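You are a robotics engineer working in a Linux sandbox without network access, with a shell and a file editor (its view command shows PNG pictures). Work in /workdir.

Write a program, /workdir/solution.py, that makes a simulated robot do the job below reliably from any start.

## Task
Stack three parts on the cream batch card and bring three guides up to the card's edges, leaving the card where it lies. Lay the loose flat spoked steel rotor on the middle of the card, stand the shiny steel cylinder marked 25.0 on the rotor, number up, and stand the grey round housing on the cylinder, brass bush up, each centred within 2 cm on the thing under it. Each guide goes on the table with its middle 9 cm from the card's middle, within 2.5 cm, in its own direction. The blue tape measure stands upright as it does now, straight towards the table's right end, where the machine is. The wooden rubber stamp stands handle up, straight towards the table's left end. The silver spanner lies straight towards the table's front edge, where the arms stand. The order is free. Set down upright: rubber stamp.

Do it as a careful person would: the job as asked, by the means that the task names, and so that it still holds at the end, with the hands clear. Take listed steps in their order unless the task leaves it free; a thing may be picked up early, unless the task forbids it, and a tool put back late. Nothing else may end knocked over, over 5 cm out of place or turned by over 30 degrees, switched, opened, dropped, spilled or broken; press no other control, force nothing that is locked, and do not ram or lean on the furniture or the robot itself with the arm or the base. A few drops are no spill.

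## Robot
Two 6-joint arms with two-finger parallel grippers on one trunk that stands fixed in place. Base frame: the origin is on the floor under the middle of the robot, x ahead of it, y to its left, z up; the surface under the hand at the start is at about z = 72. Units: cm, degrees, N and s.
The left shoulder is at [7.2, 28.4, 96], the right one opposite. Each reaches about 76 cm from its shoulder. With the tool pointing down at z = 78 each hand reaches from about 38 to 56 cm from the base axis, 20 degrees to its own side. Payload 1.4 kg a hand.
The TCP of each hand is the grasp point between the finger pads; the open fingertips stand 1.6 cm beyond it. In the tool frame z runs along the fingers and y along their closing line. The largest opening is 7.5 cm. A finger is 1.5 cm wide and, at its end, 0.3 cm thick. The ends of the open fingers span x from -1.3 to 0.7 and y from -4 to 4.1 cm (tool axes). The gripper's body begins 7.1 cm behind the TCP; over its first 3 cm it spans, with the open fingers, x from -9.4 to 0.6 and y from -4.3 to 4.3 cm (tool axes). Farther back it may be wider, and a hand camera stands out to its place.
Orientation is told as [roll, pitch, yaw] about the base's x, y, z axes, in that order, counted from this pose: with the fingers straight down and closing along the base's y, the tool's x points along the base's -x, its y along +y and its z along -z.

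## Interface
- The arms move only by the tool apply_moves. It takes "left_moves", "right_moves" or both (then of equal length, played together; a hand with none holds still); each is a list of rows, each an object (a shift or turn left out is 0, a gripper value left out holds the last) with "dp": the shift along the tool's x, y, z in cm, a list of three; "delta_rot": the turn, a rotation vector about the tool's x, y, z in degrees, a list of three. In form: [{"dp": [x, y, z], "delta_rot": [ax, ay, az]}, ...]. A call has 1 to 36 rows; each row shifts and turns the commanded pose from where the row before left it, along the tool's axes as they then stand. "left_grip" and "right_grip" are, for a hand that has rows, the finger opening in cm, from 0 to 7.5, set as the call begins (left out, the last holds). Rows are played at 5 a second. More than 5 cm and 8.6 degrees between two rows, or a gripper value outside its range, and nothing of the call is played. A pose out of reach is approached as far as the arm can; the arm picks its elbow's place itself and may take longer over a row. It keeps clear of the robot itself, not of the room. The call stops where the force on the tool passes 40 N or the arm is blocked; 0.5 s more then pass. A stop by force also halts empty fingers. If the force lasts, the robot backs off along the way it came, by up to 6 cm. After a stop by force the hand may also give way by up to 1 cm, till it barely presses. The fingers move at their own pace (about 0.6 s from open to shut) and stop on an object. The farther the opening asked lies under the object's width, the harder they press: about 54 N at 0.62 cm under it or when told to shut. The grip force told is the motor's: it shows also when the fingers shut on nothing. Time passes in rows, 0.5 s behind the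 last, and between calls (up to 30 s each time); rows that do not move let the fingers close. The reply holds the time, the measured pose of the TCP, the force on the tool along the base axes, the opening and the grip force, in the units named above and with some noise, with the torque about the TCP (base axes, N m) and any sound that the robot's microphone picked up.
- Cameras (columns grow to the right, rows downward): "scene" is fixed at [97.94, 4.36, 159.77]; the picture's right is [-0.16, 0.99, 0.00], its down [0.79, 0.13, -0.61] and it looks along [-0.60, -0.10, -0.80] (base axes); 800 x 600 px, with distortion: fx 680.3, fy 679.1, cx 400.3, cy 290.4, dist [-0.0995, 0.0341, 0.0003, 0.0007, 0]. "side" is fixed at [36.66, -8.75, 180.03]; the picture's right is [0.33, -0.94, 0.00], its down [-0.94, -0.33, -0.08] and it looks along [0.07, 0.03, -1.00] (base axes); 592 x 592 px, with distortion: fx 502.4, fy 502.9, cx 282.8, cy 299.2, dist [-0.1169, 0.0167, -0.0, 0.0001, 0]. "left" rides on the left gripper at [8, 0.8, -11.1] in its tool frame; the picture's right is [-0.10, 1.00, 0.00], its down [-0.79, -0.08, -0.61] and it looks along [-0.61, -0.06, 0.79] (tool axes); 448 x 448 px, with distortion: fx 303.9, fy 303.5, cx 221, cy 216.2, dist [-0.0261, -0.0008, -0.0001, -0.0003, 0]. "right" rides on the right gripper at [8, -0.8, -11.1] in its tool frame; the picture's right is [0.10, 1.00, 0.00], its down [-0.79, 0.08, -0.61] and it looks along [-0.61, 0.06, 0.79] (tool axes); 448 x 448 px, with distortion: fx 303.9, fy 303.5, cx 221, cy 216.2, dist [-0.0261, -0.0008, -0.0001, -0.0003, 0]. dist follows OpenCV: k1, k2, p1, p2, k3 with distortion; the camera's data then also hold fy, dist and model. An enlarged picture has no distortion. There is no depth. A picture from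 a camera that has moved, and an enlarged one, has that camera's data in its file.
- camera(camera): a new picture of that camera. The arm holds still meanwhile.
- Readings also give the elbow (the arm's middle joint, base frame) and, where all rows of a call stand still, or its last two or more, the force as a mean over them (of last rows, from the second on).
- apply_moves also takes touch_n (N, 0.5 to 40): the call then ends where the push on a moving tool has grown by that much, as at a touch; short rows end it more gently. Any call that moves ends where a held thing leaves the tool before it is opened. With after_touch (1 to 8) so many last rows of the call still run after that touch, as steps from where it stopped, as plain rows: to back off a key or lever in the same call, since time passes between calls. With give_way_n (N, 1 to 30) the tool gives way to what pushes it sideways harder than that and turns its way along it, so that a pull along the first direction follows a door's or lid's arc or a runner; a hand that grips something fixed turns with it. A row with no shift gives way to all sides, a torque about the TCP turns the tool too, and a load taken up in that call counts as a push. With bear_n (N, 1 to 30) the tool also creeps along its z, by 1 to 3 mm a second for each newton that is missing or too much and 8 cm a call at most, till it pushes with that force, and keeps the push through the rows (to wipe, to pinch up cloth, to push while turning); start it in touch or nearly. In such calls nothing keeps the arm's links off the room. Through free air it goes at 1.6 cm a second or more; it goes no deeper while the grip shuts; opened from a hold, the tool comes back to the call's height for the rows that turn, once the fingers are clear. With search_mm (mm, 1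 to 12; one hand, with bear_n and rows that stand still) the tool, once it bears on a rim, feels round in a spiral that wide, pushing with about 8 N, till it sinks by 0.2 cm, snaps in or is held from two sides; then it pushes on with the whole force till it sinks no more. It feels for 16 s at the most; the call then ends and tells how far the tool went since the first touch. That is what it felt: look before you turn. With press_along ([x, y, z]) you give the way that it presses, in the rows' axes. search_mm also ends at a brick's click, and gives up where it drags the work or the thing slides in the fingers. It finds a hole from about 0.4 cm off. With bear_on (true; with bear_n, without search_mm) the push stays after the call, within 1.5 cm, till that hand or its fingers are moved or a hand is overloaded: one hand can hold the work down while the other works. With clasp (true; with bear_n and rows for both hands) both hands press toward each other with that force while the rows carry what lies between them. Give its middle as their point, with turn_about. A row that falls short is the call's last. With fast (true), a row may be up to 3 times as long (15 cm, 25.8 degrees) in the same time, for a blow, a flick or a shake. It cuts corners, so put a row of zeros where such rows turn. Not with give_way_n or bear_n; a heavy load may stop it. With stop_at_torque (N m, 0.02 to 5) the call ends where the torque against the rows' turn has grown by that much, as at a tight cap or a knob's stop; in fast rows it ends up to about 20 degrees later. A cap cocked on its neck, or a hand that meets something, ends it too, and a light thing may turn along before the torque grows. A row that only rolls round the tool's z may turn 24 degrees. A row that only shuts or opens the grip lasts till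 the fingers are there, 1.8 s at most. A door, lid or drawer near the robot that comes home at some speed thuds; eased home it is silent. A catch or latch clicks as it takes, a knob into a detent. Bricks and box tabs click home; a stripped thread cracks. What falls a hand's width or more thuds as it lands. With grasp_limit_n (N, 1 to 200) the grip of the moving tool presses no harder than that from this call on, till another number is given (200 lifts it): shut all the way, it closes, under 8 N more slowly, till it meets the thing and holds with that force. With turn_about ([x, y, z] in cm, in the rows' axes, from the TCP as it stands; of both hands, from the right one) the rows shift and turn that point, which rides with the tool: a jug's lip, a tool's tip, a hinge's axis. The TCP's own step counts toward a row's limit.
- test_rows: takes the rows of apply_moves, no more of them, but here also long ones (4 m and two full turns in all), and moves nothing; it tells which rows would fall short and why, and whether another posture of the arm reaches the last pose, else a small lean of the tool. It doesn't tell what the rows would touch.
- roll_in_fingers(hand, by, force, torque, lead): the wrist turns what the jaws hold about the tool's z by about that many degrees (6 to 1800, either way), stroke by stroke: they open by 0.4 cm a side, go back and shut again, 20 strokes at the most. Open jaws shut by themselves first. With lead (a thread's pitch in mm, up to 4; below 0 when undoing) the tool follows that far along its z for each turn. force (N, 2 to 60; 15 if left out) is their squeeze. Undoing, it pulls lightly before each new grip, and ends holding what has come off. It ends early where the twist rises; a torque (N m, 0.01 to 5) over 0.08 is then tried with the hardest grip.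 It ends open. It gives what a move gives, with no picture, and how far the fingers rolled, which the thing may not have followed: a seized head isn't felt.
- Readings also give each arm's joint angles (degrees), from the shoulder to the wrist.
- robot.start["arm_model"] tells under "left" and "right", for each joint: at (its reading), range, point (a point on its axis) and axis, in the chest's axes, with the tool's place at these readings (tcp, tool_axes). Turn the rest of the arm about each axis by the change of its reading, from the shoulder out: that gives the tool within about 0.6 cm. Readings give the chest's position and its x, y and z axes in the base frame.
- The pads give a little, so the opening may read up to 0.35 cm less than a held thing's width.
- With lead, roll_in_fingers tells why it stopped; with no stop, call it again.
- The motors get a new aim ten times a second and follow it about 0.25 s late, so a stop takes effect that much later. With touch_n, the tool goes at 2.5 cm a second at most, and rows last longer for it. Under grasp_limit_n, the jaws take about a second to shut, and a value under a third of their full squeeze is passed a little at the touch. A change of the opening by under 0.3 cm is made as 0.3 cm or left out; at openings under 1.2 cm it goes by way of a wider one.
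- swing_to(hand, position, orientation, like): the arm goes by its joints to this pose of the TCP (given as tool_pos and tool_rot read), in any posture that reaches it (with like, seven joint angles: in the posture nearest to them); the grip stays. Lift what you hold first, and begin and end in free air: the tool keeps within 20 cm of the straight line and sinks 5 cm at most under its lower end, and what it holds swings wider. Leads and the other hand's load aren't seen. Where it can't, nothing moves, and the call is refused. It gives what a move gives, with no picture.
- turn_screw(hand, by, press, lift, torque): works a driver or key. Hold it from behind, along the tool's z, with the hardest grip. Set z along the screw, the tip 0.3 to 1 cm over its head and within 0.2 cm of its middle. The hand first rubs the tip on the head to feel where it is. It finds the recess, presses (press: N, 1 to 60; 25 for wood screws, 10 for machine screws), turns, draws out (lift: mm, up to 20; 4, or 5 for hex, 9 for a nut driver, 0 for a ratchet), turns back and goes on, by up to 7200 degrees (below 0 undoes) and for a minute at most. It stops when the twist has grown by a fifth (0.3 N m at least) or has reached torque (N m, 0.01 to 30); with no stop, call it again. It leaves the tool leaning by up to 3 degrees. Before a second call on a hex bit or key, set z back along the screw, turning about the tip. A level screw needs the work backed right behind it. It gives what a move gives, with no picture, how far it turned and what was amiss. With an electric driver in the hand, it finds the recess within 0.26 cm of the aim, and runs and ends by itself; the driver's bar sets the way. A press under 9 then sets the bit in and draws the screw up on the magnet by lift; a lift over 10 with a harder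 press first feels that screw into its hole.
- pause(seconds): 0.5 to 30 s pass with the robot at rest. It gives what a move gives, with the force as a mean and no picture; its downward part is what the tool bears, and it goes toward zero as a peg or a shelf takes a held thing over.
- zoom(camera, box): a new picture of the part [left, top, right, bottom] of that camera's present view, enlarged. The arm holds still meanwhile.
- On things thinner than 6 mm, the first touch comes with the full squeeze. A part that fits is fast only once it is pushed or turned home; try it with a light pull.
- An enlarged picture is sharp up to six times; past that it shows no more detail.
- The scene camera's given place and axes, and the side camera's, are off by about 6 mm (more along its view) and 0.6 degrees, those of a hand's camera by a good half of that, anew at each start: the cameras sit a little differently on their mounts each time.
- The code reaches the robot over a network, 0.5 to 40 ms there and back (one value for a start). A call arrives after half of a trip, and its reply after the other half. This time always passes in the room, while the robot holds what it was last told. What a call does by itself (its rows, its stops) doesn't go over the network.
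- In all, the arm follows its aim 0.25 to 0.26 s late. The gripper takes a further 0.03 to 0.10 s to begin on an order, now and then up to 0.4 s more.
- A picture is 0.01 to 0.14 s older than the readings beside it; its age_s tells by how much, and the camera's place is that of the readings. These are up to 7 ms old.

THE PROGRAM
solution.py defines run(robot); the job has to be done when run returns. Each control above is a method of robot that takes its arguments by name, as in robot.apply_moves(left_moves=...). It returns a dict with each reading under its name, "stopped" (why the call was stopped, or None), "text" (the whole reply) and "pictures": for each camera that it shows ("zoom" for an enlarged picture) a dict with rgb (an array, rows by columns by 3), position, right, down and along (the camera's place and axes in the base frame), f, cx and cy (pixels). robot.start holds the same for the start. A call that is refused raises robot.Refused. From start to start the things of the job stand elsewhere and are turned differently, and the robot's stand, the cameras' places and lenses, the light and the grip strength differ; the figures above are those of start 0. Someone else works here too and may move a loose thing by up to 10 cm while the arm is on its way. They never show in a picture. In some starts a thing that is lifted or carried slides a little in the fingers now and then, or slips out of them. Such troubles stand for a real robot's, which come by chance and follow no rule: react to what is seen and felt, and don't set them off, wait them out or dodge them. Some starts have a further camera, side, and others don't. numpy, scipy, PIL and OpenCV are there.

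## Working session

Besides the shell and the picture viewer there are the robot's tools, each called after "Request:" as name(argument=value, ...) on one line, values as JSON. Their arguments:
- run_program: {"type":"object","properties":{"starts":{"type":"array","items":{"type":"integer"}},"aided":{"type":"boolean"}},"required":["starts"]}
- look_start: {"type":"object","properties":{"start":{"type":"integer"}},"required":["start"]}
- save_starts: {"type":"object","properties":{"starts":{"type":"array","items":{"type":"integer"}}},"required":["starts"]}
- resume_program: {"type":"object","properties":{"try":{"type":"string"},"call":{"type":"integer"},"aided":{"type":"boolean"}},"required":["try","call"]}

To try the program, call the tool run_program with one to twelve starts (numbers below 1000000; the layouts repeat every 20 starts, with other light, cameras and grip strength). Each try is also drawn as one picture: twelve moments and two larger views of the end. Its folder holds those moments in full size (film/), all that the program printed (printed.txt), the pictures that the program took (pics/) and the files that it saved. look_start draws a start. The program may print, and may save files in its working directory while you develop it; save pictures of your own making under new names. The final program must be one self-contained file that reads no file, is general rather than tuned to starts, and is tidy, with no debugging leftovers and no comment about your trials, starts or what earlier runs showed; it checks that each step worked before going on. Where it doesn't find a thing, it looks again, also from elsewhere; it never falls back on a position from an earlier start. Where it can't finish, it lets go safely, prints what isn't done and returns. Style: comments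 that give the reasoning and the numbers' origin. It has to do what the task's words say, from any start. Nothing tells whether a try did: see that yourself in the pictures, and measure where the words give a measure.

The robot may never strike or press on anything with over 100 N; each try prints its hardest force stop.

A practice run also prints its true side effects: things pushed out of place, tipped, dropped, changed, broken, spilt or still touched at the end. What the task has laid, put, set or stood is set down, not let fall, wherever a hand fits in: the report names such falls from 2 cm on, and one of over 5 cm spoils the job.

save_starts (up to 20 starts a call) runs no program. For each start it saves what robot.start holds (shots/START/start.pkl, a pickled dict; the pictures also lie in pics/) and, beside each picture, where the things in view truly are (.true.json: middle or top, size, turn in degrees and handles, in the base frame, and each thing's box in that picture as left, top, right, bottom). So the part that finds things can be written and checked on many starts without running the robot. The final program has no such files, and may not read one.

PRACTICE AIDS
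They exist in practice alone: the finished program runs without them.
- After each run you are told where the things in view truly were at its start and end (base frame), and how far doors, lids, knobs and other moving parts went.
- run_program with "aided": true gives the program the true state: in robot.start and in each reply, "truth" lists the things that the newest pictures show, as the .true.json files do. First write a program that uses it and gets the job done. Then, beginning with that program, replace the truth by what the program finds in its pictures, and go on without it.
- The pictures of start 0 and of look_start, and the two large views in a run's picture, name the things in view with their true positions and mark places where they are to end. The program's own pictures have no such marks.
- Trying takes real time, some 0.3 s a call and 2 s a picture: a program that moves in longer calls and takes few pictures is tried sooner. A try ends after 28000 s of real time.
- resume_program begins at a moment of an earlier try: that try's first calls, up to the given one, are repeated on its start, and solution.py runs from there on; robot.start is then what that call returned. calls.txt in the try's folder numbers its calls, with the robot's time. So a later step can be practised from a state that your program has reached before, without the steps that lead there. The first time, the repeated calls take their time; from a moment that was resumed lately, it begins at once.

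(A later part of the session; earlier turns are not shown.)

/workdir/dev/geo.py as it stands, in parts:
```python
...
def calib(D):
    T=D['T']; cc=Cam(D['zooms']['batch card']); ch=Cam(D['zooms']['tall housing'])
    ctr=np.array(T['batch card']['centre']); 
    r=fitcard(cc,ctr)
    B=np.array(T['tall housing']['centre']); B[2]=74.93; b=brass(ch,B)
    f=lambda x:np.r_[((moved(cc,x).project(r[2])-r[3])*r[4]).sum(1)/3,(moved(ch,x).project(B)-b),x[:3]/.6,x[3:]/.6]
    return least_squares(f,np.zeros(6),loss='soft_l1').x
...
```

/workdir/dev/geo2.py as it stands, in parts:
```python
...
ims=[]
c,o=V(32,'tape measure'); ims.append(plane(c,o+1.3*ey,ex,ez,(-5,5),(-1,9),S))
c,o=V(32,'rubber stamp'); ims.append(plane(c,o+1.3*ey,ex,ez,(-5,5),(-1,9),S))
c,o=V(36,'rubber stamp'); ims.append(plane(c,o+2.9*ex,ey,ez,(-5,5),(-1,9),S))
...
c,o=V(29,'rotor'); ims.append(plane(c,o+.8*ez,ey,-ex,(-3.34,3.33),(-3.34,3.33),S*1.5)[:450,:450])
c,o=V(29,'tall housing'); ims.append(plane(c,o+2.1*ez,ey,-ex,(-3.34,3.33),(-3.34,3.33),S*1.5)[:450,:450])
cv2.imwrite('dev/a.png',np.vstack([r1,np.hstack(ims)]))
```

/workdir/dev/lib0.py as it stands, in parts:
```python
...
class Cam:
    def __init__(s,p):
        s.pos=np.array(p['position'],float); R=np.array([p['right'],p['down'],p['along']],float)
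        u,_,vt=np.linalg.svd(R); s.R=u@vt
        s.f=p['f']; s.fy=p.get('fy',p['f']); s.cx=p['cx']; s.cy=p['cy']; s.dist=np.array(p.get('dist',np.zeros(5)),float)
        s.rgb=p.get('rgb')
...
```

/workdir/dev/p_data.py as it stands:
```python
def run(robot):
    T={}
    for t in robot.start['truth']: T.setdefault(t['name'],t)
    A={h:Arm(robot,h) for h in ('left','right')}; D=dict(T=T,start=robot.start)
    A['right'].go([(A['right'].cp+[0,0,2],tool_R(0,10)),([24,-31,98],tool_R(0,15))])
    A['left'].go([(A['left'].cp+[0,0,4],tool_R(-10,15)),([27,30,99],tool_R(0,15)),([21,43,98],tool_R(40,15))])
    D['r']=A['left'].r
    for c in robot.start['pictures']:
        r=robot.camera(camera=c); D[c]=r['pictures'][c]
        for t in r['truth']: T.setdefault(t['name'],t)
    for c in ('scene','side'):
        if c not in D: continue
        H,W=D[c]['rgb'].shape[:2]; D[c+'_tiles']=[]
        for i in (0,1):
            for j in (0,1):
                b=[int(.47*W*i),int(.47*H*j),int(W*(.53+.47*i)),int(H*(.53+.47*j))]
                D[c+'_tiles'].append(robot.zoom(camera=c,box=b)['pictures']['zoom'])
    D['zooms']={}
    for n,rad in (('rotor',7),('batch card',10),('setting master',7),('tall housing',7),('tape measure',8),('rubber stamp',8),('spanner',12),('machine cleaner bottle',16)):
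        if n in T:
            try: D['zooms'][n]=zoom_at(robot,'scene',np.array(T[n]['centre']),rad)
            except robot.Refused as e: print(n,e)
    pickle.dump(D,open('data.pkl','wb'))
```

```bash
cd /workdir; mkdir -p src; cat > src/1_base.py <<'E'
"""Stack rotor, cylinder and housing on the batch card and set three guides beside it.

Things are found by fitting their outlines to pictures.  Every fit also feeds one Kalman
filter, which holds the things' places together with the errors of the cameras and of the
arms' joints, so the hands and the things come to agree within a few millimetres.  Each
move is planned against a model of the hand and of all that stands on the table, and each
step is looked at before the next begins.

Units: cm, degrees, N.  A pose is a pair (position, rotation matrix) in the base frame.
"""
import copy
import itertools
from collections import namedtuple

import cv2
import numpy as np
from scipy.ndimage import map_coordinates, maximum_filter
from scipy.spatial.transform import Rotation

TABLE = 72.0                     # height of the table's top
WORK_AREA = (20, 75, -55, 38)    # x and y range that a hand can reach; the bins begin behind it
X, Y, Z = np.eye(3)


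# ---------------------------------------------------------------- geometry

def unit(v):
    return v / np.linalg.norm(v, axis=-1, keepdims=True)


def turn(axis, degrees):
    """Rotation matrix about a unit axis; a stack of them for an array of angles."""
    a = np.radians(np.asarray(degrees, float))[..., None, None]
    k = np.cross(np.eye(3), axis)
    return np.eye(3) + np.sin(a) * k + (1 - np.cos(a)) * (k @ k)


def spin(vector):
    """Rotation matrix of a rotation vector in degrees."""
    return cv2.Rodrigues(np.radians(np.asarray(vector, float)))[0]


def spin_of(R):
    return Rotation.from_matrix(R).as_rotvec(degrees=True)


def yaw_of(R):
    return np.degrees(np.arctan2(R[..., 1, 0], R[..., 0, 0]))


def wrap(degrees, period=360):
    return (degrees + period / 2) % period - period / 2


def place(pose, points):
    """Points given in a pose's own axes, in the frame that the pose is given in."""
    return pose[0] + points @ pose[1].T


def compose(a, b):
    return a[0] + a[1] @ b[0], a[1] @ b[1]


def invert(pose):
    return -pose[1].T @ pose[0], pose[1].T


def shifted(pose, by):
    """A pose moved by by[:3] and turned about its own origin by by[3:], both in base axes."""
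    return pose[0] + by[:3], spin(by[3:]) @ pose[1]


def difference(a, b):
    """The shift and turn that take pose b to pose a."""
    return np.r_[a[0] - b[0], spin_of(a[1] @ b[1].T)]


# ---------------------------------------------------------------- arm kinematics
# The lengths are the distances between the joints' axes in robot.start["arm_model"].
# Joint angles here: heading, shoulder, elbow, wrist pitch, wrist swing, roll; elbow, swing
# and roll are 0 when straight.

HANDS = ('right', 'left')
FOOT = {'right': np.array([6., -30, 96]), 'left': np.array([6., 30, 96])}
SHOULDER_OUT, UPPER_ARM, FOREARM, WRIST_LINK = 2.0, 26.4, 25.22, 7.37
WRIST = np.array([-4.4, 0, -16.66])    # where the swing and roll axes meet, in tool axes
DOWN = np.diag([-1., 1, -1])           # the tool's axes at roll, pitch and yaw 0
# The model's ranges less 5 degrees.  The elbow stays 16 degrees bent: that costs 0.5 cm of
# reach and keeps it off the stretched pose, where friction would govern it.
JOINT_LOW = np.array([-100, -60, 16, -69, -80, -113])
JOINT_HIGH = np.array([100, 110, 156, 97, 80, 113])


def forward(hand, q):
    """The tool's pose at these joint angles."""
    pitch = np.radians(np.cumsum(q[1:4]))
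    links = np.array([UPPER_ARM, FOREARM, WRIST_LINK])
    heading = turn(Z, q[0])
    wrist = FOOT[hand] + heading @ [SHOULDER_OUT + links @ np.sin(pitch), 0, links @ np.cos(pitch)]
    R = heading @ turn(Y, np.sum(q[1:4])) @ turn(X, -q[4]) @ turn(Z, q[5])
    return wrist - R @ WRIST, R


def inverse(hand, p, R):
    """Joint angles, elbow up, for one tool pose or a stack.  Out of reach gives elbow 0."""
    wrist = p + R @ WRIST - FOOT[hand]
    heading = np.arctan2(wrist[..., 1], wrist[..., 0])
    R = turn(Z, -np.degrees(heading)) @ R
    swing = np.arcsin(np.clip(R[..., 1, 2], -1, 1))
    pitch = np.arctan2(R[..., 0, 2], R[..., 2, 2]) % (2 * np.pi)
    roll = np.arctan2(R[..., 1, 0], R[..., 1, 1])
    out = np.hypot(wrist[..., 0], wrist[..., 1]) - SHOULDER_OUT - WRIST_LINK * np.sin(pitch)
    up = wrist[..., 2] - WRIST_LINK * np.cos(pitch)
    cosine = (out ** 2 + up ** 2 - UPPER_ARM ** 2 - FOREARM ** 2) / (2 * UPPER_ARM * FOREARM)
    elbow = np.arccos(np.clip(cosine, -1, 1))
    shoulder = np.arctan2(out, up) - np.arctan2(FOREARM * np.sin(elbow),
                                                UPPER_ARM + FOREARM * np.cos(elbow))
    return np.degrees(np.stack([heading, shoulder, elbow, pitch - shoulder - elbow, swing, roll], -1))


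def joint_margin(q):
    """Degrees to the nearest joint's limit; below 0 the pose cannot be used."""
    return np.minimum(q - JOINT_LOW, JOINT_HIGH - q).min(-1)


def aimed(heading, tilt, bank=0):
    """Tool axes: fingers down, tilted forward about their closing line, the whole then banked
    sideways and turned to a heading.  The hand's camera trails behind the heading."""
    return turn(Z, heading) @ turn(X, bank) @ turn(Y, -np.asarray(tilt, float)) @ DOWN


def read_pose(reply, hand):
    R = Rotation.from_euler('xyz', reply[hand + '_tool_rot'], degrees=True).as_matrix()
    return np.array(reply[hand + '_tool_pos'], float), R @ DOWN

E
cat > src/2_shapes.py <<'E'

# ---------------------------------------------------------------- shapes
# Sizes were measured in enlarged pictures.  A thing's origin is the middle of its foot, its
# x axis runs along its length.

def ring(radius, z, x=0.0, count=32):
    a = np.linspace(0, 2 * np.pi, count, endpoint=False)
    return np.c_[x + radius * np.cos(a), radius * np.sin(a), np.full(count, float(z))]


def lathe(*levels, x=0.0):
    """Corners of a round body, from (radius, z) pairs."""
    return np.vstack([ring(radius, z, x) for radius, z in levels])


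def ball(radius, z):
    return lathe(*[(radius * np.cos(a), z + radius * np.sin(a)) for a in np.linspace(-1.4, 1.4, 11)])


def lattice(xs, ys, zs):
    """All points with these coordinates; with two of each, the corners of a box."""
    return np.array(list(itertools.product(xs, ys, zs)), float)


def slab(profile, half_width):
    """Corners of a body with this (x, z) profile."""
    return np.array([(x, y, z) for x, z in profile for y in (-half_width, half_width)])


class Shape:
    """parts:   corners of convex bodies; together they give the outline and the room taken.
    creases: closed lines on top, which show as edges within the outline.
    marks:   (cue, points, points around): the cue shows on the former and not on the latter.
             The first mark is also what the search over the whole table goes by.
    period:  the turn after which the thing looks the same; 0 for a round one.
    support: the share of its edges that a picture must show for it to count as seen."""

    def __init__(self, parts, creases=(), marks=(), period=0, support=0.6):
        self.parts, self.creases, self.marks = parts, creases, marks
        self.period, self.support = period, support
        corners = np.vstack(parts)
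        self.height = corners[:, 2].max()
        self.radius = np.hypot(corners[:, 0], corners[:, 1]).max()
        self.middle = np.array([0, 0, (corners[:, 2].min() + self.height) / 2])


ROTOR, CYLINDER, HOUSING = 'rotor', 'cylinder', 'housing'
TAPE, STAMP, SPANNER = 'tape measure', 'rubber stamp', 'spanner'
CARD, BOTTLE = 'card', 'spray bottle'

TAPE_BACK = [(-0.2 + 3.32 * np.cos(a), 3.32 + 3.32 * np.sin(a)) for a in np.radians(range(20, 181, 16))]
SHAFT = np.linspace(-7.5, 7.5, 11)

SHAPES = {
    CARD: Shape(
        [lattice((-6.35, 6.35), (-3.81, 3.81), (0,))],
        marks=[('cream', ring(3.2, 0, count=12), ring(9, 0, count=12))],
        period=180, support=0.7),
    HOUSING: Shape(
        [lathe((2.38, 0), (2.38, 2.1)), lathe((1.03, 2.1), (1.03, 2.93))],
        [ring(2.38, 2.1), ring(1.03, 2.93)],
        [('warm', ring(0.7, 2.93, count=8), ring(2.1, 1.9, count=8))]),
    STAMP: Shape(
        [lattice((-3.0, 3.0), (-1.3, 1.3), (0.3, 2.1)), lathe((0.85, 2.1), (0.85, 5.2)), ball(1.58, 6.22)],
        marks=[('warm', lattice((0,), (0,), np.linspace(1, 7, 9)), ring(6, 4, count=12))],
        period=180),
    TAPE: Shape(
        [slab(TAPE_BACK + [(-3.52, 0.4), (-3.1, 0), (3.2, 0), (3.4, 1.0)], 1.35)],
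        marks=[('dark', np.vstack([ring(1, z, count=4) for z in (1.8, 3.3, 4.8)]), ring(7, 3, count=12))],
        period=360),
    ROTOR: Shape(
        [lathe((2.68, 0), (2.68, 0.7)), lathe((1.05, 0.7), (1.05, 1.2))],
        [ring(2.68, 0.7), ring(2.15, 0.7), ring(1.05, 1.2)],
        [('dark', ring(0.7, 1.1, count=8), ring(3.8, 0.4, count=12))]),
    CYLINDER: Shape(
        [lathe((2.4, 0), (2.4, 2.5))],
        [ring(2.4, 2.5)],
        [('busy', np.vstack([ring(r, 2.5, count=6) for r in (0.3, 0.8)]), ring(4.6, 1.2, count=12))]),
    SPANNER: Shape(
        [lathe((1.48, 0), (1.48, 0.55), x=7.3), lattice((-6.8, 6.2), (-0.68, 0.68), (0.2, 0.6)),
         lathe((1.05, 0), (1.05, 0.9), x=-7.62)],
        [ring(0.7, 0.9, x=-7.62)],
        [('busy', lattice(SHAFT, (0,), (0.5,)), lattice(SHAFT[2:-2], (-3, 3), (0.3,)))],
        period=360),
}

E
cat > src/3_vision.py <<'E'

# ---------------------------------------------------------------- pictures

def ramp(value, low, high):
    return np.clip((value - low) / (high - low), 0, 1)


def blur(image, sigma):
    return cv2.GaussianBlur(image, (0, 0), sigma)


def pick(image, uv):
    """The pixels nearest to these places; outside the picture, those of its border."""
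    u = np.clip(np.rint(uv[..., 0]), 0, image.shape[1] - 1).astype(np.intp)
    v = np.clip(np.rint(uv[..., 1]), 0, image.shape[0] - 1).astype(np.intp)
    return image[v, u]


class View:
    """A picture with its camera.  'told' is the camera's pose as the robot tells it, 'pose'
    the best estimate of the true one; 'tool' is the tool's reading for a hand's camera."""

    def __init__(self, camera, picture, tool=None):
        self.camera, self.tool, self.rgb = camera, tool, picture['rgb']
        u, _, vt = np.linalg.svd(np.array([picture[k] for k in ('right', 'down', 'along')], float).T)
        self.told = self.pose = np.array(picture['position'], float), u @ vt
        self.focal = np.array([picture['f'], picture.get('fy', picture['f'])], float)
        self.centre = np.array([picture['cx'], picture['cy']], float)
        self.dist = np.array(picture.get('dist', np.zeros(5)), float)
        self.size = np.array(self.rgb.shape[1::-1])
        self.nearby = []     # convex bodies that ride with the camera, in the camera's axes
        self.table = None

    def project(self, points):
        return self.project_own((points - self.pose[0]) @ self.pose[1])

    def project_own(self, points):
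        """Pixels of points given in the camera's axes."""
        # The clipping keeps points far outside the view from folding back into it.
        xy = np.clip(points[..., :2] / np.maximum(points[..., 2:], 0.1), -1.3, 1.3)
        if self.dist.any():      # the tangential terms come to under a quarter pixel
            r2 = (xy ** 2).sum(-1, keepdims=True)
            xy = xy * (1 + r2 * (self.dist[0] + r2 * self.dist[1]))
        return xy * self.focal + self.centre

    def scale(self, point):
        """Pixels per cm at this point."""
        return self.focal[0] / max((point - self.pose[0]) @ self.pose[1][:, 2], 3.0)

    def covers(self, uv, border=3):
        return ((uv > border) & (uv < self.size - 1 - border)).all(-1)

    def clear(self, bodies=(), margin=3):
        """Mask of the pixels that neither the hand nor these convex bodies hide."""
        mask = np.ones(self.rgb.shape[:2], np.uint8)
        for uv in [self.project_own(b) for b in self.nearby] + [self.project(b) for b in bodies]:
            cv2.fillConvexPoly(mask, cv2.convexHull(np.rint(uv).astype(np.int32)), 0)
        mask[[0, -1]] = mask[:, [0, -1]] = 0
        return cv2.erode(mask, np.ones((2 * margin + 1,) * 2, np.uint8)) > 0

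    def table_colour(self):
        """Log colour of the bare table: the white and the brightness that cues refer to."""
        if self.table is None:
            uv = lattice(np.linspace(0, self.size[0], 60), np.linspace(0, self.size[1], 60), (0,))[:, :2]
            rays = np.c_[(uv - self.centre) / self.focal, np.ones(len(uv))] @ self.pose[1].T
            hit = self.pose[0] + rays * (TABLE - self.pose[0][2]) / np.minimum(rays[:, 2:], -1e-3)
            x0, x1, y0, y1 = WORK_AREA
            on = (hit[:, 0] > x0) & (hit[:, 0] < x1) & (hit[:, 1] > y0) & (hit[:, 1] < y1)
            on &= pick(self.clear(), uv)
            colours = np.log(pick(self.rgb, uv[on] if on.sum() > 50 else uv) + Sheet.BLACK)
            # The floor beside the table is darker, so the darkest third is left out.
            light = colours.mean(1)
            self.table = np.median(colours[light >= np.percentile(light, 35)], axis=0)
        return self.table


class Sheet:
    """The part of a view around some points, in log colour relative to the table: that takes
    out the exposure and the colour cast.  Filter widths are given in cm at the thing."""

    BLACK = 20.0    # added before the log, so that the grain in black areas makes no edges

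    def __init__(self, view, points, clear):
        uv = view.project(points)
        self.view, self.scale = view, view.scale(points.mean(0))
        self.corner = np.clip(uv.min(0) - 8, 0, view.size - 16).astype(int)
        end = np.clip(uv.max(0) + 8, self.corner + 16, view.size).astype(int)
        window = np.s_[self.corner[1]:end[1], self.corner[0]:end[0]]
        self.log = (np.log(view.rgb[window] + self.BLACK) - view.table_colour()).astype(np.float32)
        self.clear = clear[window].copy()
        self.clear[[0, -1]] = self.clear[:, [0, -1]] = False
        self.cache = {}

    def project(self, points):
        return self.view.project(points) - self.corner

    def pixels(self, cm):
        return max(0.8, cm * self.scale)

    def tensor(self, cm):
        """Products of the colour gradients (xx, xy, yy), scaled so that a step of height h
        in log colour gives h squared."""
        if cm not in self.cache:
            sigma = self.pixels(cm)
            smooth = blur(self.log, sigma) * (sigma * np.sqrt(2 * np.pi) / 8)
            gx, gy = (cv2.Sobel(smooth, cv2.CV_32F, *order) for order in ((1, 0), (0, 1)))
            self.cache[cm] = np.dstack([(gx * gx).mean(2), (gx * gy).mean(2), (gy * gy).mean(2)])
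        return self.cache[cm]

    def edge(self, cm, uv, normal, exact=False):
        """Height of the step across these normals, less that of any step along them."""
        tensor = self.tensor(cm)
        if exact:
            xx, xy, yy = (map_coordinates(tensor[..., i], [uv[..., 1], uv[..., 0]], order=1, mode='nearest')
                          for i in range(3))
        else:
            xx, xy, yy = np.moveaxis(pick(tensor, uv), -1, 0)
        nx, ny = normal[..., 0], normal[..., 1]
        across = xx * nx * nx + 2 * xy * nx * ny + yy * ny * ny
        return np.maximum(np.sqrt(np.abs(across)) - 1.2 * np.sqrt(np.abs(xx + yy - across)), 0)

    def cue(self, name):
        """A map from 0 to 1 of how well each pixel shows a colour or texture."""
        if name not in self.cache:
            smooth = blur(self.log, self.pixels(0.1))
            light, warmth = smooth.mean(2), smooth[..., 0] - smooth[..., 2]
            if name == 'cream':
                found = ramp(warmth, 0.03, 0.08) * ramp(-warmth, -0.6, -0.45) * ramp(light, -0.45, -0.25)
            elif name == 'warm':
                found = ramp(warmth, 0.2, 0.4)
            elif name == 'dark':
                found = ramp(-smooth[..., :2].mean(2), 0.3, 0.7)
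            else:
                tensor = self.tensor(0.06)
                found = ramp(blur(np.sqrt(tensor[..., 0] + tensor[..., 2]), self.pixels(0.3)), 0.04, 0.16)
            self.cache[name] = found
        return self.cache[name]

    def mean_cue(self, name, points, hidden=0.0):
        """Mean of a cue over the last axis of points; 'hidden' if none of them can be seen."""
        uv = self.project(points)
        seen = pick(self.clear, uv)
        return ((pick(self.cue(name), uv) * seen).sum(-1) + 0.1 * hidden) / (seen.sum(-1) + 0.1)


def outline(view, shape, pose, count):
    """About 'count' points on the edges that a shape shows in a view, in the shape's own axes,
    with the edges' directions."""
    def project(points):
        return view.project(place(pose, points))

    hulls = [part[cv2.convexHull(project(part).astype(np.float32), returnPoints=False)[:, 0]]
             for part in shape.parts]
    loops = hulls + list(shape.creases)
    start = np.vstack(loops)
    step = np.vstack([np.roll(loop, -1, 0) - loop for loop in loops])
    owner = np.repeat(np.arange(len(loops)), [len(loop) for loop in loops])
    length = np.linalg.norm(project(start + step) - project(start), axis=1) + 1e-9
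    ends = np.cumsum(length)
    along = (np.arange(count) + 0.5) * ends[-1] / count
    i = np.searchsorted(ends, along)
    points = start[i] + step[i] * (1 - (ends[i] - along) / length[i])[:, None]
    # A part's rim is no outline where it lies within another part's.
    uv, keep = project(points), np.ones(count, bool)
    for k, hull in enumerate(hulls):
        corners = project(hull)
        side = np.roll(corners, -1, 0) - corners
        offset = uv[:, None] - corners
        within = (side[:, 0] * offset[..., 1] - side[:, 1] * offset[..., 0] > -1e-6).all(1)
        keep &= ~(within & (owner[i] != k) & (owner[i] < len(hulls)))
    return points[keep], unit(step[i][keep])


def edge_lines(sheet, pose, points, directions):
    """Pixels and unit normals of outline points."""
    uv = sheet.project(place(pose, points))
    tangent = sheet.project(place(pose, points + 0.01 * directions)) - uv
    return uv, unit(tangent[:, ::-1] * [1, -1] + 1e-12)


def marks_shown(sheet, shape, pose):
    """How well the weakest of a shape's marks shows, from 0 to 1."""
    return min([sheet.mean_cue(cue, place(pose, on), 1.0) * (1 - 0.7 * sheet.mean_cue(cue, place(pose, off)))
                for cue, on, off in shape.marks], default=1.0)


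def slide(sheet, shape, pose, reach, turns, axes):
    """The best of all poses within 'reach' along two axes and turned by 'turns' about z."""
    steps = np.arange(-reach, reach + 0.01, 0.25)      # a step is about the filter's width
    shifts = lattice(steps, steps, (0,))[:, :2] @ axes
    best = -1, pose
    for angle in turns:
        trial = pose[0], turn(Z, angle) @ pose[1]
        points, directions = outline(sheet.view, shape, trial, 70)
        normal = edge_lines(sheet, trial, points, directions)[1]
        uv = sheet.project(place(trial, points) + shifts[:, None])
        height, seen = sheet.edge(0.18, uv, normal), pick(sheet.clear, uv)
        # Edges count alike from a contrast of about 10% on.  The 6 keeps a pose from winning
        # with the few points that are left of it at the border of what can be seen.
        score = (height / (height + 0.06) * seen).sum(1) / (seen.sum(1) + 6)
        for cue, on, _ in shape.marks[:1]:
            score *= 1 + sheet.mean_cue(cue, place(trial, on) + shifts[:, None], 0.5)
        i = score.argmax()
        if score[i] > best[0]:
            best = score[i], (trial[0] + shifts[i], trial[1])
    return best[1]


Fit = namedtuple('Fit', 'pose spread support visible marks good')


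def fit(view, shape, guess, spread, clear, reach=1.0, turns=(0,), axes=np.eye(3)[:2]):
    """Fit a shape's edges to a view.  'spread' is the covariance of the guess (shift in cm,
    turn in degrees); the result holds the pose and what is left of that covariance."""
    room = shape.radius + reach + 1.5
    low = 2 * shape.middle[2] - shape.height
    sheet = Sheet(view, place(guess, lattice((-room, room), (-room, room), (low - 1, shape.height + 1))), clear)
    pose = slide(sheet, shape, guess, reach, turns, axes) if reach else guess
    prior = np.linalg.inv(spread)
    for window in (0.45, 0.3, 0.2, 0.15, 0.15):        # cm searched to each side of an edge
        points, directions = outline(view, shape, pose, 140)
        uv, normal = edge_lines(sheet, pose, points, directions)
        seen = pick(sheet.clear, uv)
        offsets = np.linspace(-1, 1, 25) * max(window * sheet.scale, 2.0)
        probes = uv[:, None] + offsets[:, None] * normal[:, None]
        height = sheet.edge(0.05, probes, normal[:, None], exact=True) * pick(sheet.clear, probes)
        # Of the peaks across each edge take a strong one that is near.
        peak = (height >= np.roll(height, 1, 1)) & (height >= np.roll(height, -1, 1))
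        peak[:, [0, -1]] = False
        merit = peak * height / (height + 0.1) * (1 - 0.5 * (offsets / offsets[-1]) ** 2)
        i = merit.argmax(1)
        height = np.where(seen & peak.any(1), height[np.arange(len(i)), i], 0)
        miss = offsets[i] / sheet.scale
        slope = np.stack([((sheet.project(place(shifted(pose, 0.01 * d), points)) - uv) * normal).sum(1)
                          for d in np.eye(6)], 1) / (0.01 * sheet.scale)
        # The shapes are true to about 0.4 mm, and neighbouring points share that error:
        # all of them together count as 15 independent ones.
        trust = height / (height + 0.05) * 15 / len(points) / 0.04 ** 2
        step, off = np.zeros(6), difference(pose, guess)
        for _ in range(4):
            weight = trust / (1 + ((miss - slope @ step) / (0.4 * window)) ** 2)
            information = slope.T @ (slope * weight[:, None]) + prior
            step = np.linalg.solve(information, slope.T @ (weight * miss) - prior @ off)
        pose = shifted(pose, step)
    close = np.abs(miss - slope @ step) < max(0.1, 1.2 / sheet.scale)
    support = (close * ramp(height, 0.015, 0.04)).sum() / max(seen.sum(), 1)
    marks = marks_shown(sheet, shape, pose)
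    good = support > shape.support and seen.mean() > 0.3 and marks > 0.4
    return Fit(pose, np.linalg.inv(information), support, seen.mean(), marks, good)


def likely_places(view, shape, clear, z, count):
    """The places on the whole table, best first, where a shape's first mark shows."""
    x0, x1, y0, y1 = WORK_AREA
    sheet = Sheet(view, lattice((x0 - 5, x1 + 5), (y0 - 5, y1 + 5), (TABLE, TABLE + shape.height)), clear)
    xs, ys = np.arange(x0, x1, 0.5), np.arange(y0, y1, 0.5)
    cells = np.stack([*np.meshgrid(xs, ys, indexing='ij'), np.full((len(xs), len(ys)), z)], -1)[:, :, None]
    cue, on, off = shape.marks[0]
    long = np.ptp(on[:, 0]) > 2 * np.ptp(on[:, 1]) + 1      # only a long mark has a direction
    yaws = np.arange(0, 180, 7.5) if long else [0]
    scores = np.stack([sheet.mean_cue(cue, cells + on @ turn(Z, yaw).T)
                       - sheet.mean_cue(cue, cells + off @ turn(Z, yaw).T) for yaw in yaws])
    # Smoothing puts the peak in the middle of a plateau.
    score = blur(scores.max(0).astype(np.float32), 0.7)
    peaks = np.argwhere((score == maximum_filter(score, 9)) & (score > 0.15))
    peaks = sorted(peaks, key=lambda ij: -score[tuple(ij)])[:count]
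    return [(cells[i, j, 0], yaws[scores[:, i, j].argmax()] if long else None) for i, j in peaks]


def search(view, shape, clear, z=TABLE, count=6):
    """The best fit of a shape that stands anywhere on the table, or None."""
    loose = np.diag([3, 3, 0.3, 1, 1, 500 if shape.period else 0.01]) ** 2
    step = np.degrees(0.6 / shape.radius)               # the far end moves 0.6 cm a step
    fits = []
    for p, yaw in likely_places(view, shape, clear, z, count):
        if yaw is None:
            yaw, turns = 0, np.arange(0, max(shape.period, 1), step)
        else:
            turns = np.add.outer((0, 180), np.arange(-2, 3) * step).ravel()
        fits.append(fit(view, shape, (p, turn(Z, yaw)), loose, clear, 1.0 + 0.2 * shape.radius, turns))
    return max((f for f in fits if f.good), key=lambda f: f.support + 0.3 * f.marks, default=None)


def stitch(tiles):
    """Join enlarged pictures of one camera into one; they differ only in f, cx and cy."""
    f = min(tile['f'] for tile in tiles)
    spans = [(-np.array([t['cx'], t['cy']]) * f / t['f'], np.array(t['rgb'].shape[1::-1]) * f / t['f'])
             for t in tiles]
    low = np.min([corner for corner, _ in spans], 0)
    size = (np.max([corner + extent for corner, extent in spans], 0) - low).astype(int)
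    rgb = np.zeros((size[1], size[0], 3), np.uint8)
    for tile, (corner, _) in zip(tiles, spans):
        affine = np.c_[np.eye(2) * f / tile['f'], corner - low]
        cv2.warpAffine(tile['rgb'], affine, tuple(map(int, size)), rgb, borderMode=cv2.BORDER_TRANSPARENT)
    return dict(tiles[0], rgb=rgb, f=f, cx=-low[0], cy=-low[1])

E
cat > dev/common.py <<'E'
import pickle, os, sys, time
_src=''.join(open('/workdir/src/'+f).read() for f in sorted(os.listdir('/workdir/src')) if f[0].isdigit())
open('/tmp/sol_joined.py','w').write(_src)
exec(compile(_src,'/tmp/sol_joined.py','exec'))
TN={CARD:'batch card',ROTOR:'rotor',CYLINDER:'setting master',HOUSING:'tall housing',TAPE:'tape measure',STAMP:'rubber stamp',SPANNER:'spanner',BOTTLE:'machine cleaner bottle'}
def load(s): return pickle.load(open(f'/workdir/data/{s}.pkl','rb'))
def true_pose(T,n):
    t=T[TN[n]]; return np.array([*t['centre'][:2],72.]),turn(Z,t['yaw']+(180 if n==BOTTLE else 0))
def draw(view,shape,pose,size=300,text='',room=None):
    pts,_=outline(view,shape,pose,150); uv=view.project(place(pose,pts)); c=(uv.min(0)+uv.max(0))/2; r=np.ptp(uv,axis=0).max()*.62+4
    k=size/(2*r); A=np.array([[k,0,size/2-k*c[0]],[0,k,size/2-k*c[1]]])
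    im=cv2.warpAffine(view.rgb[...,::-1].copy(),A,(size,size),flags=cv2.INTER_CUBIC)
    for p in uv: cv2.circle(im,tuple(np.rint((A@[*p,1])*16).astype(int)),12,(0,0,255),-1,cv2.LINE_AA,4)
    cv2.putText(im,text,(2,12),0,.42,(0,255,255),1); return im
def grid(ims,nc,out):
    ims=list(ims)
    while len(ims)%nc: ims.append(np.zeros_like(ims[0]))
    cv2.imwrite(out,np.vstack([np.hstack(ims[i:i+nc]) for i in range(0,len(ims),nc)]))
STARTS=sorted(int(f[:-4]) for f in os.listdir('/workdir/data') if f[0].isdigit())
E
cat > dev/t_shape.py <<'E'
from common import *
ims=[]
for n in SHAPES:
    for s in (21,24,29,32,36,38):
        D=load(s); v=View('scene',D['zooms'][TN[n]]); v.table=View('scene',D['scene']).table_colour()
        f=fit(v,SHAPES[n],true_pose(D['T'],n),np.diag([2,2,.1,.5,.5,3])**2,v.clear(),2.5)
        ims.append(draw(v,SHAPES[n],f.pose,260,'%d sup %.2f mk %.2f'%(s,f.support,f.marks)))
grid(ims,6,'/workdir/dev/a.png')
E
cd dev; time python3 t_shape.py
```

```text
Traceback (most recent call last):
  File "/workdir/dev/t_shape.py", line 6, in <module>
    f=fit(v,SHAPES[n],true_pose(D['T'],n),np.diag([2,2,.1,.5,.5,3])**2,v.clear(),2.5)
  File "/tmp/sol_joined.py", line 439, in fit
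    pose = slide(sheet, shape, guess, reach, turns, axes) if reach else guess
           ~~~~~^^^^^^^^^^^^^^^^^^^^^^^^^^^^^^^^^^^^^^^^^
  File "/tmp/sol_joined.py", line 418, in slide
    height, seen = sheet.edge(0.18, uv, normal), pick(sheet.clear, uv)
                   ~~~~~~~~~~^^^^^^^^^^^^^^^^^^
  File "/tmp/sol_joined.py", line 333, in edge
    tensor = self.tensor(cm)
  File "/tmp/sol_joined.py", line 327, in tensor
    gx, gy = (cv2.Sobel(smooth, cv2.CV_32F, *order) for order in ((1, 0), (0, 1)))
    ^^^^^^
  File "/tmp/sol_joined.py", line 327, in <genexpr>
    gx, gy = (cv2.Sobel(smooth, cv2.CV_32F, *order) for order in ((1, 0), (0, 1)))
              ~~~~~~~~~^^^^^^^^^^^^^^^^^^^^^^^^^^^^
cv2.error: OpenCV(4.12.0) /io/opencv/modules/imgproc/src/filter.simd.hpp:3096: error: (-213:The function/feature is not implemented) Unsupported combination of buffer format (=22), and destination format (=21) in function 'getLinearColumnFilter'


real	0m0.743s
user	0m0.685s
sys	0m0.109s
```

View /workdir/dev/a.png

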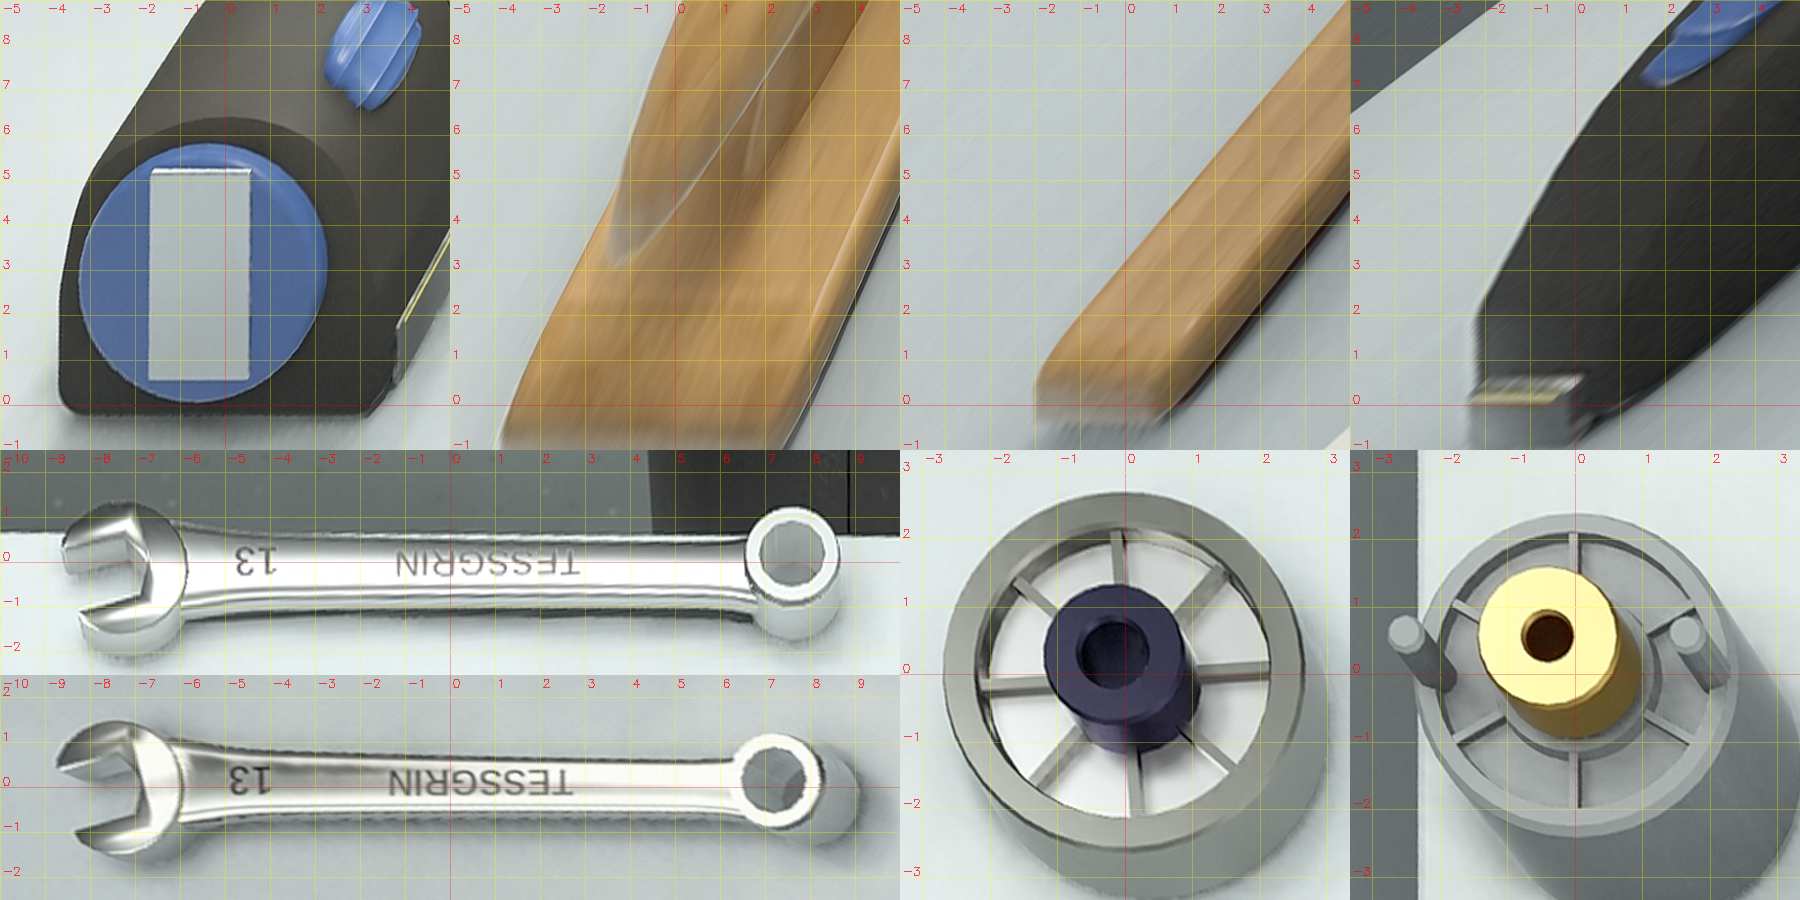

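```bash
cd /workdir; ls; ls src dev; wc -l src/*; cat src/1_base.py
```

```text
data
dev
pics
runs
shots
solution.py
src
start0
dev:
a.png
b.png
cal.py
cal2.py
calfit.pkl
cat.py
common.py
geo.py
geo2.py
lag.py
lib0.py
m0.png
m1.png
m2.png
m3.png
m4.png
mont.py
p_cal.py
p_data.py
p_shape.py
s0.png
scenecal.pkl
shape.py
summ.py
t.py
t_shape.py

src:
1_base.py
2_shapes.py
3_vision.py
  135 src/1_base.py
   86 src/2_shapes.py
  296 src/3_vision.py
  517 total
"""Stack rotor, cylinder and housing on the batch card and set three guides beside it.

Things are found by fitting their outlines to pictures.  Every fit also feeds one Kalman
filter, which holds the things' places together with the errors of the cameras and of the
arms' joints, so the hands and the things come to agree within a few millimetres.  Each
move is planned against a model of the hand and of all that stands on the table, and each
step is looked at before the next begins.

Units: cm, degrees, N.  A pose is a pair (position, rotation matrix) in the base frame.
"""
import copy
import itertools
from collections import namedtuple

import cv2
import numpy as np
from scipy.ndimage import map_coordinates, maximum_filter
from scipy.spatial.transform import Rotation

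TABLE = 72.0                     # height of the table's top
WORK_AREA = (20, 75, -55, 38)    # x and y range that a hand can reach; the bins begin behind it
X, Y, Z = np.eye(3)


# ---------------------------------------------------------------- geometry

def unit(v):
    return v / np.linalg.norm(v, axis=-1, keepdims=True)


def turn(axis, degrees):
    """Rotation matrix about a unit axis; a stack of them for an array of angles."""
    a = np.radians(np.asarray(degrees, float))[..., None, None]
    k = np.cross(np.eye(3), axis)
    return np.eye(3) + np.sin(a) * k + (1 - np.cos(a)) * (k @ k)


def spin(vector):
    """Rotation matrix of a rotation vector in degrees."""
    return cv2.Rodrigues(np.radians(np.asarray(vector, float)))[0]


def spin_of(R):
    return Rotation.from_matrix(R).as_rotvec(degrees=True)


def yaw_of(R):
    return np.degrees(np.arctan2(R[..., 1, 0], R[..., 0, 0]))


def wrap(degrees, period=360):
    return (degrees + period / 2) % period - period / 2


def place(pose, points):
    """Points given in a pose's own axes, in the frame that the pose is given in."""
    return pose[0] + points @ pose[1].T


def compose(a, b):
    return a[0] + a[1] @ b[0], a[1] @ b[1]


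def invert(pose):
    return -pose[1].T @ pose[0], pose[1].T


def shifted(pose, by):
    """A pose moved by by[:3] and turned about its own origin by by[3:], both in base axes."""
    return pose[0] + by[:3], spin(by[3:]) @ pose[1]


def difference(a, b):
    """The shift and turn that take pose b to pose a."""
    return np.r_[a[0] - b[0], spin_of(a[1] @ b[1].T)]


# ---------------------------------------------------------------- arm kinematics
# The lengths are the distances between the joints' axes in robot.start["arm_model"].
# Joint angles here: heading, shoulder, elbow, wrist pitch, wrist swing, roll; elbow, swing
# and roll are 0 when straight.

HANDS = ('right', 'left')
FOOT = {'right': np.array([6., -30, 96]), 'left': np.array([6., 30, 96])}
SHOULDER_OUT, UPPER_ARM, FOREARM, WRIST_LINK = 2.0, 26.4, 25.22, 7.37
WRIST = np.array([-4.4, 0, -16.66])    # where the swing and roll axes meet, in tool axes
DOWN = np.diag([-1., 1, -1])           # the tool's axes at roll, pitch and yaw 0
# The model's ranges less 5 degrees.  The elbow stays 16 degrees bent: that costs 0.5 cm of
# reach and keeps it off the stretched pose, where friction would govern it.
JOINT_LOW = np.array([-100, -60, 16, -69, -80, -113])
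JOINT_HIGH = np.array([100, 110, 156, 97, 80, 113])


def forward(hand, q):
    """The tool's pose at these joint angles."""
    pitch = np.radians(np.cumsum(q[1:4]))
    links = np.array([UPPER_ARM, FOREARM, WRIST_LINK])
    heading = turn(Z, q[0])
    wrist = FOOT[hand] + heading @ [SHOULDER_OUT + links @ np.sin(pitch), 0, links @ np.cos(pitch)]
    R = heading @ turn(Y, np.sum(q[1:4])) @ turn(X, -q[4]) @ turn(Z, q[5])
    return wrist - R @ WRIST, R


def inverse(hand, p, R):
    """Joint angles, elbow up, for one tool pose or a stack.  Out of reach gives elbow 0."""
    wrist = p + R @ WRIST - FOOT[hand]
    heading = np.arctan2(wrist[..., 1], wrist[..., 0])
    R = turn(Z, -np.degrees(heading)) @ R
    swing = np.arcsin(np.clip(R[..., 1, 2], -1, 1))
    pitch = np.arctan2(R[..., 0, 2], R[..., 2, 2]) % (2 * np.pi)
    roll = np.arctan2(R[..., 1, 0], R[..., 1, 1])
    out = np.hypot(wrist[..., 0], wrist[..., 1]) - SHOULDER_OUT - WRIST_LINK * np.sin(pitch)
    up = wrist[..., 2] - WRIST_LINK * np.cos(pitch)
    cosine = (out ** 2 + up ** 2 - UPPER_ARM ** 2 - FOREARM ** 2) / (2 * UPPER_ARM * FOREARM)
    elbow = np.arccos(np.clip(cosine, -1, 1))
    shoulder = np.arctan2(out, up) - np.arctan2(FOREARM * np.sin(elbow),
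                                                UPPER_ARM + FOREARM * np.cos(elbow))
    return np.degrees(np.stack([heading, shoulder, elbow, pitch - shoulder - elbow, swing, roll], -1))


def joint_margin(q):
    """Degrees to the nearest joint's limit; below 0 the pose cannot be used."""
    return np.minimum(q - JOINT_LOW, JOINT_HIGH - q).min(-1)


def aimed(heading, tilt, bank=0):
    """Tool axes: fingers down, tilted forward about their closing line, the whole then banked
    sideways and turned to a heading.  The hand's camera trails behind the heading."""
    return turn(Z, heading) @ turn(X, bank) @ turn(Y, -np.asarray(tilt, float)) @ DOWN


def read_pose(reply, hand):
    R = Rotation.from_euler('xyz', reply[hand + '_tool_rot'], degrees=True).as_matrix()
    return np.array(reply[hand + '_tool_pos'], float), R @ DOWN
```

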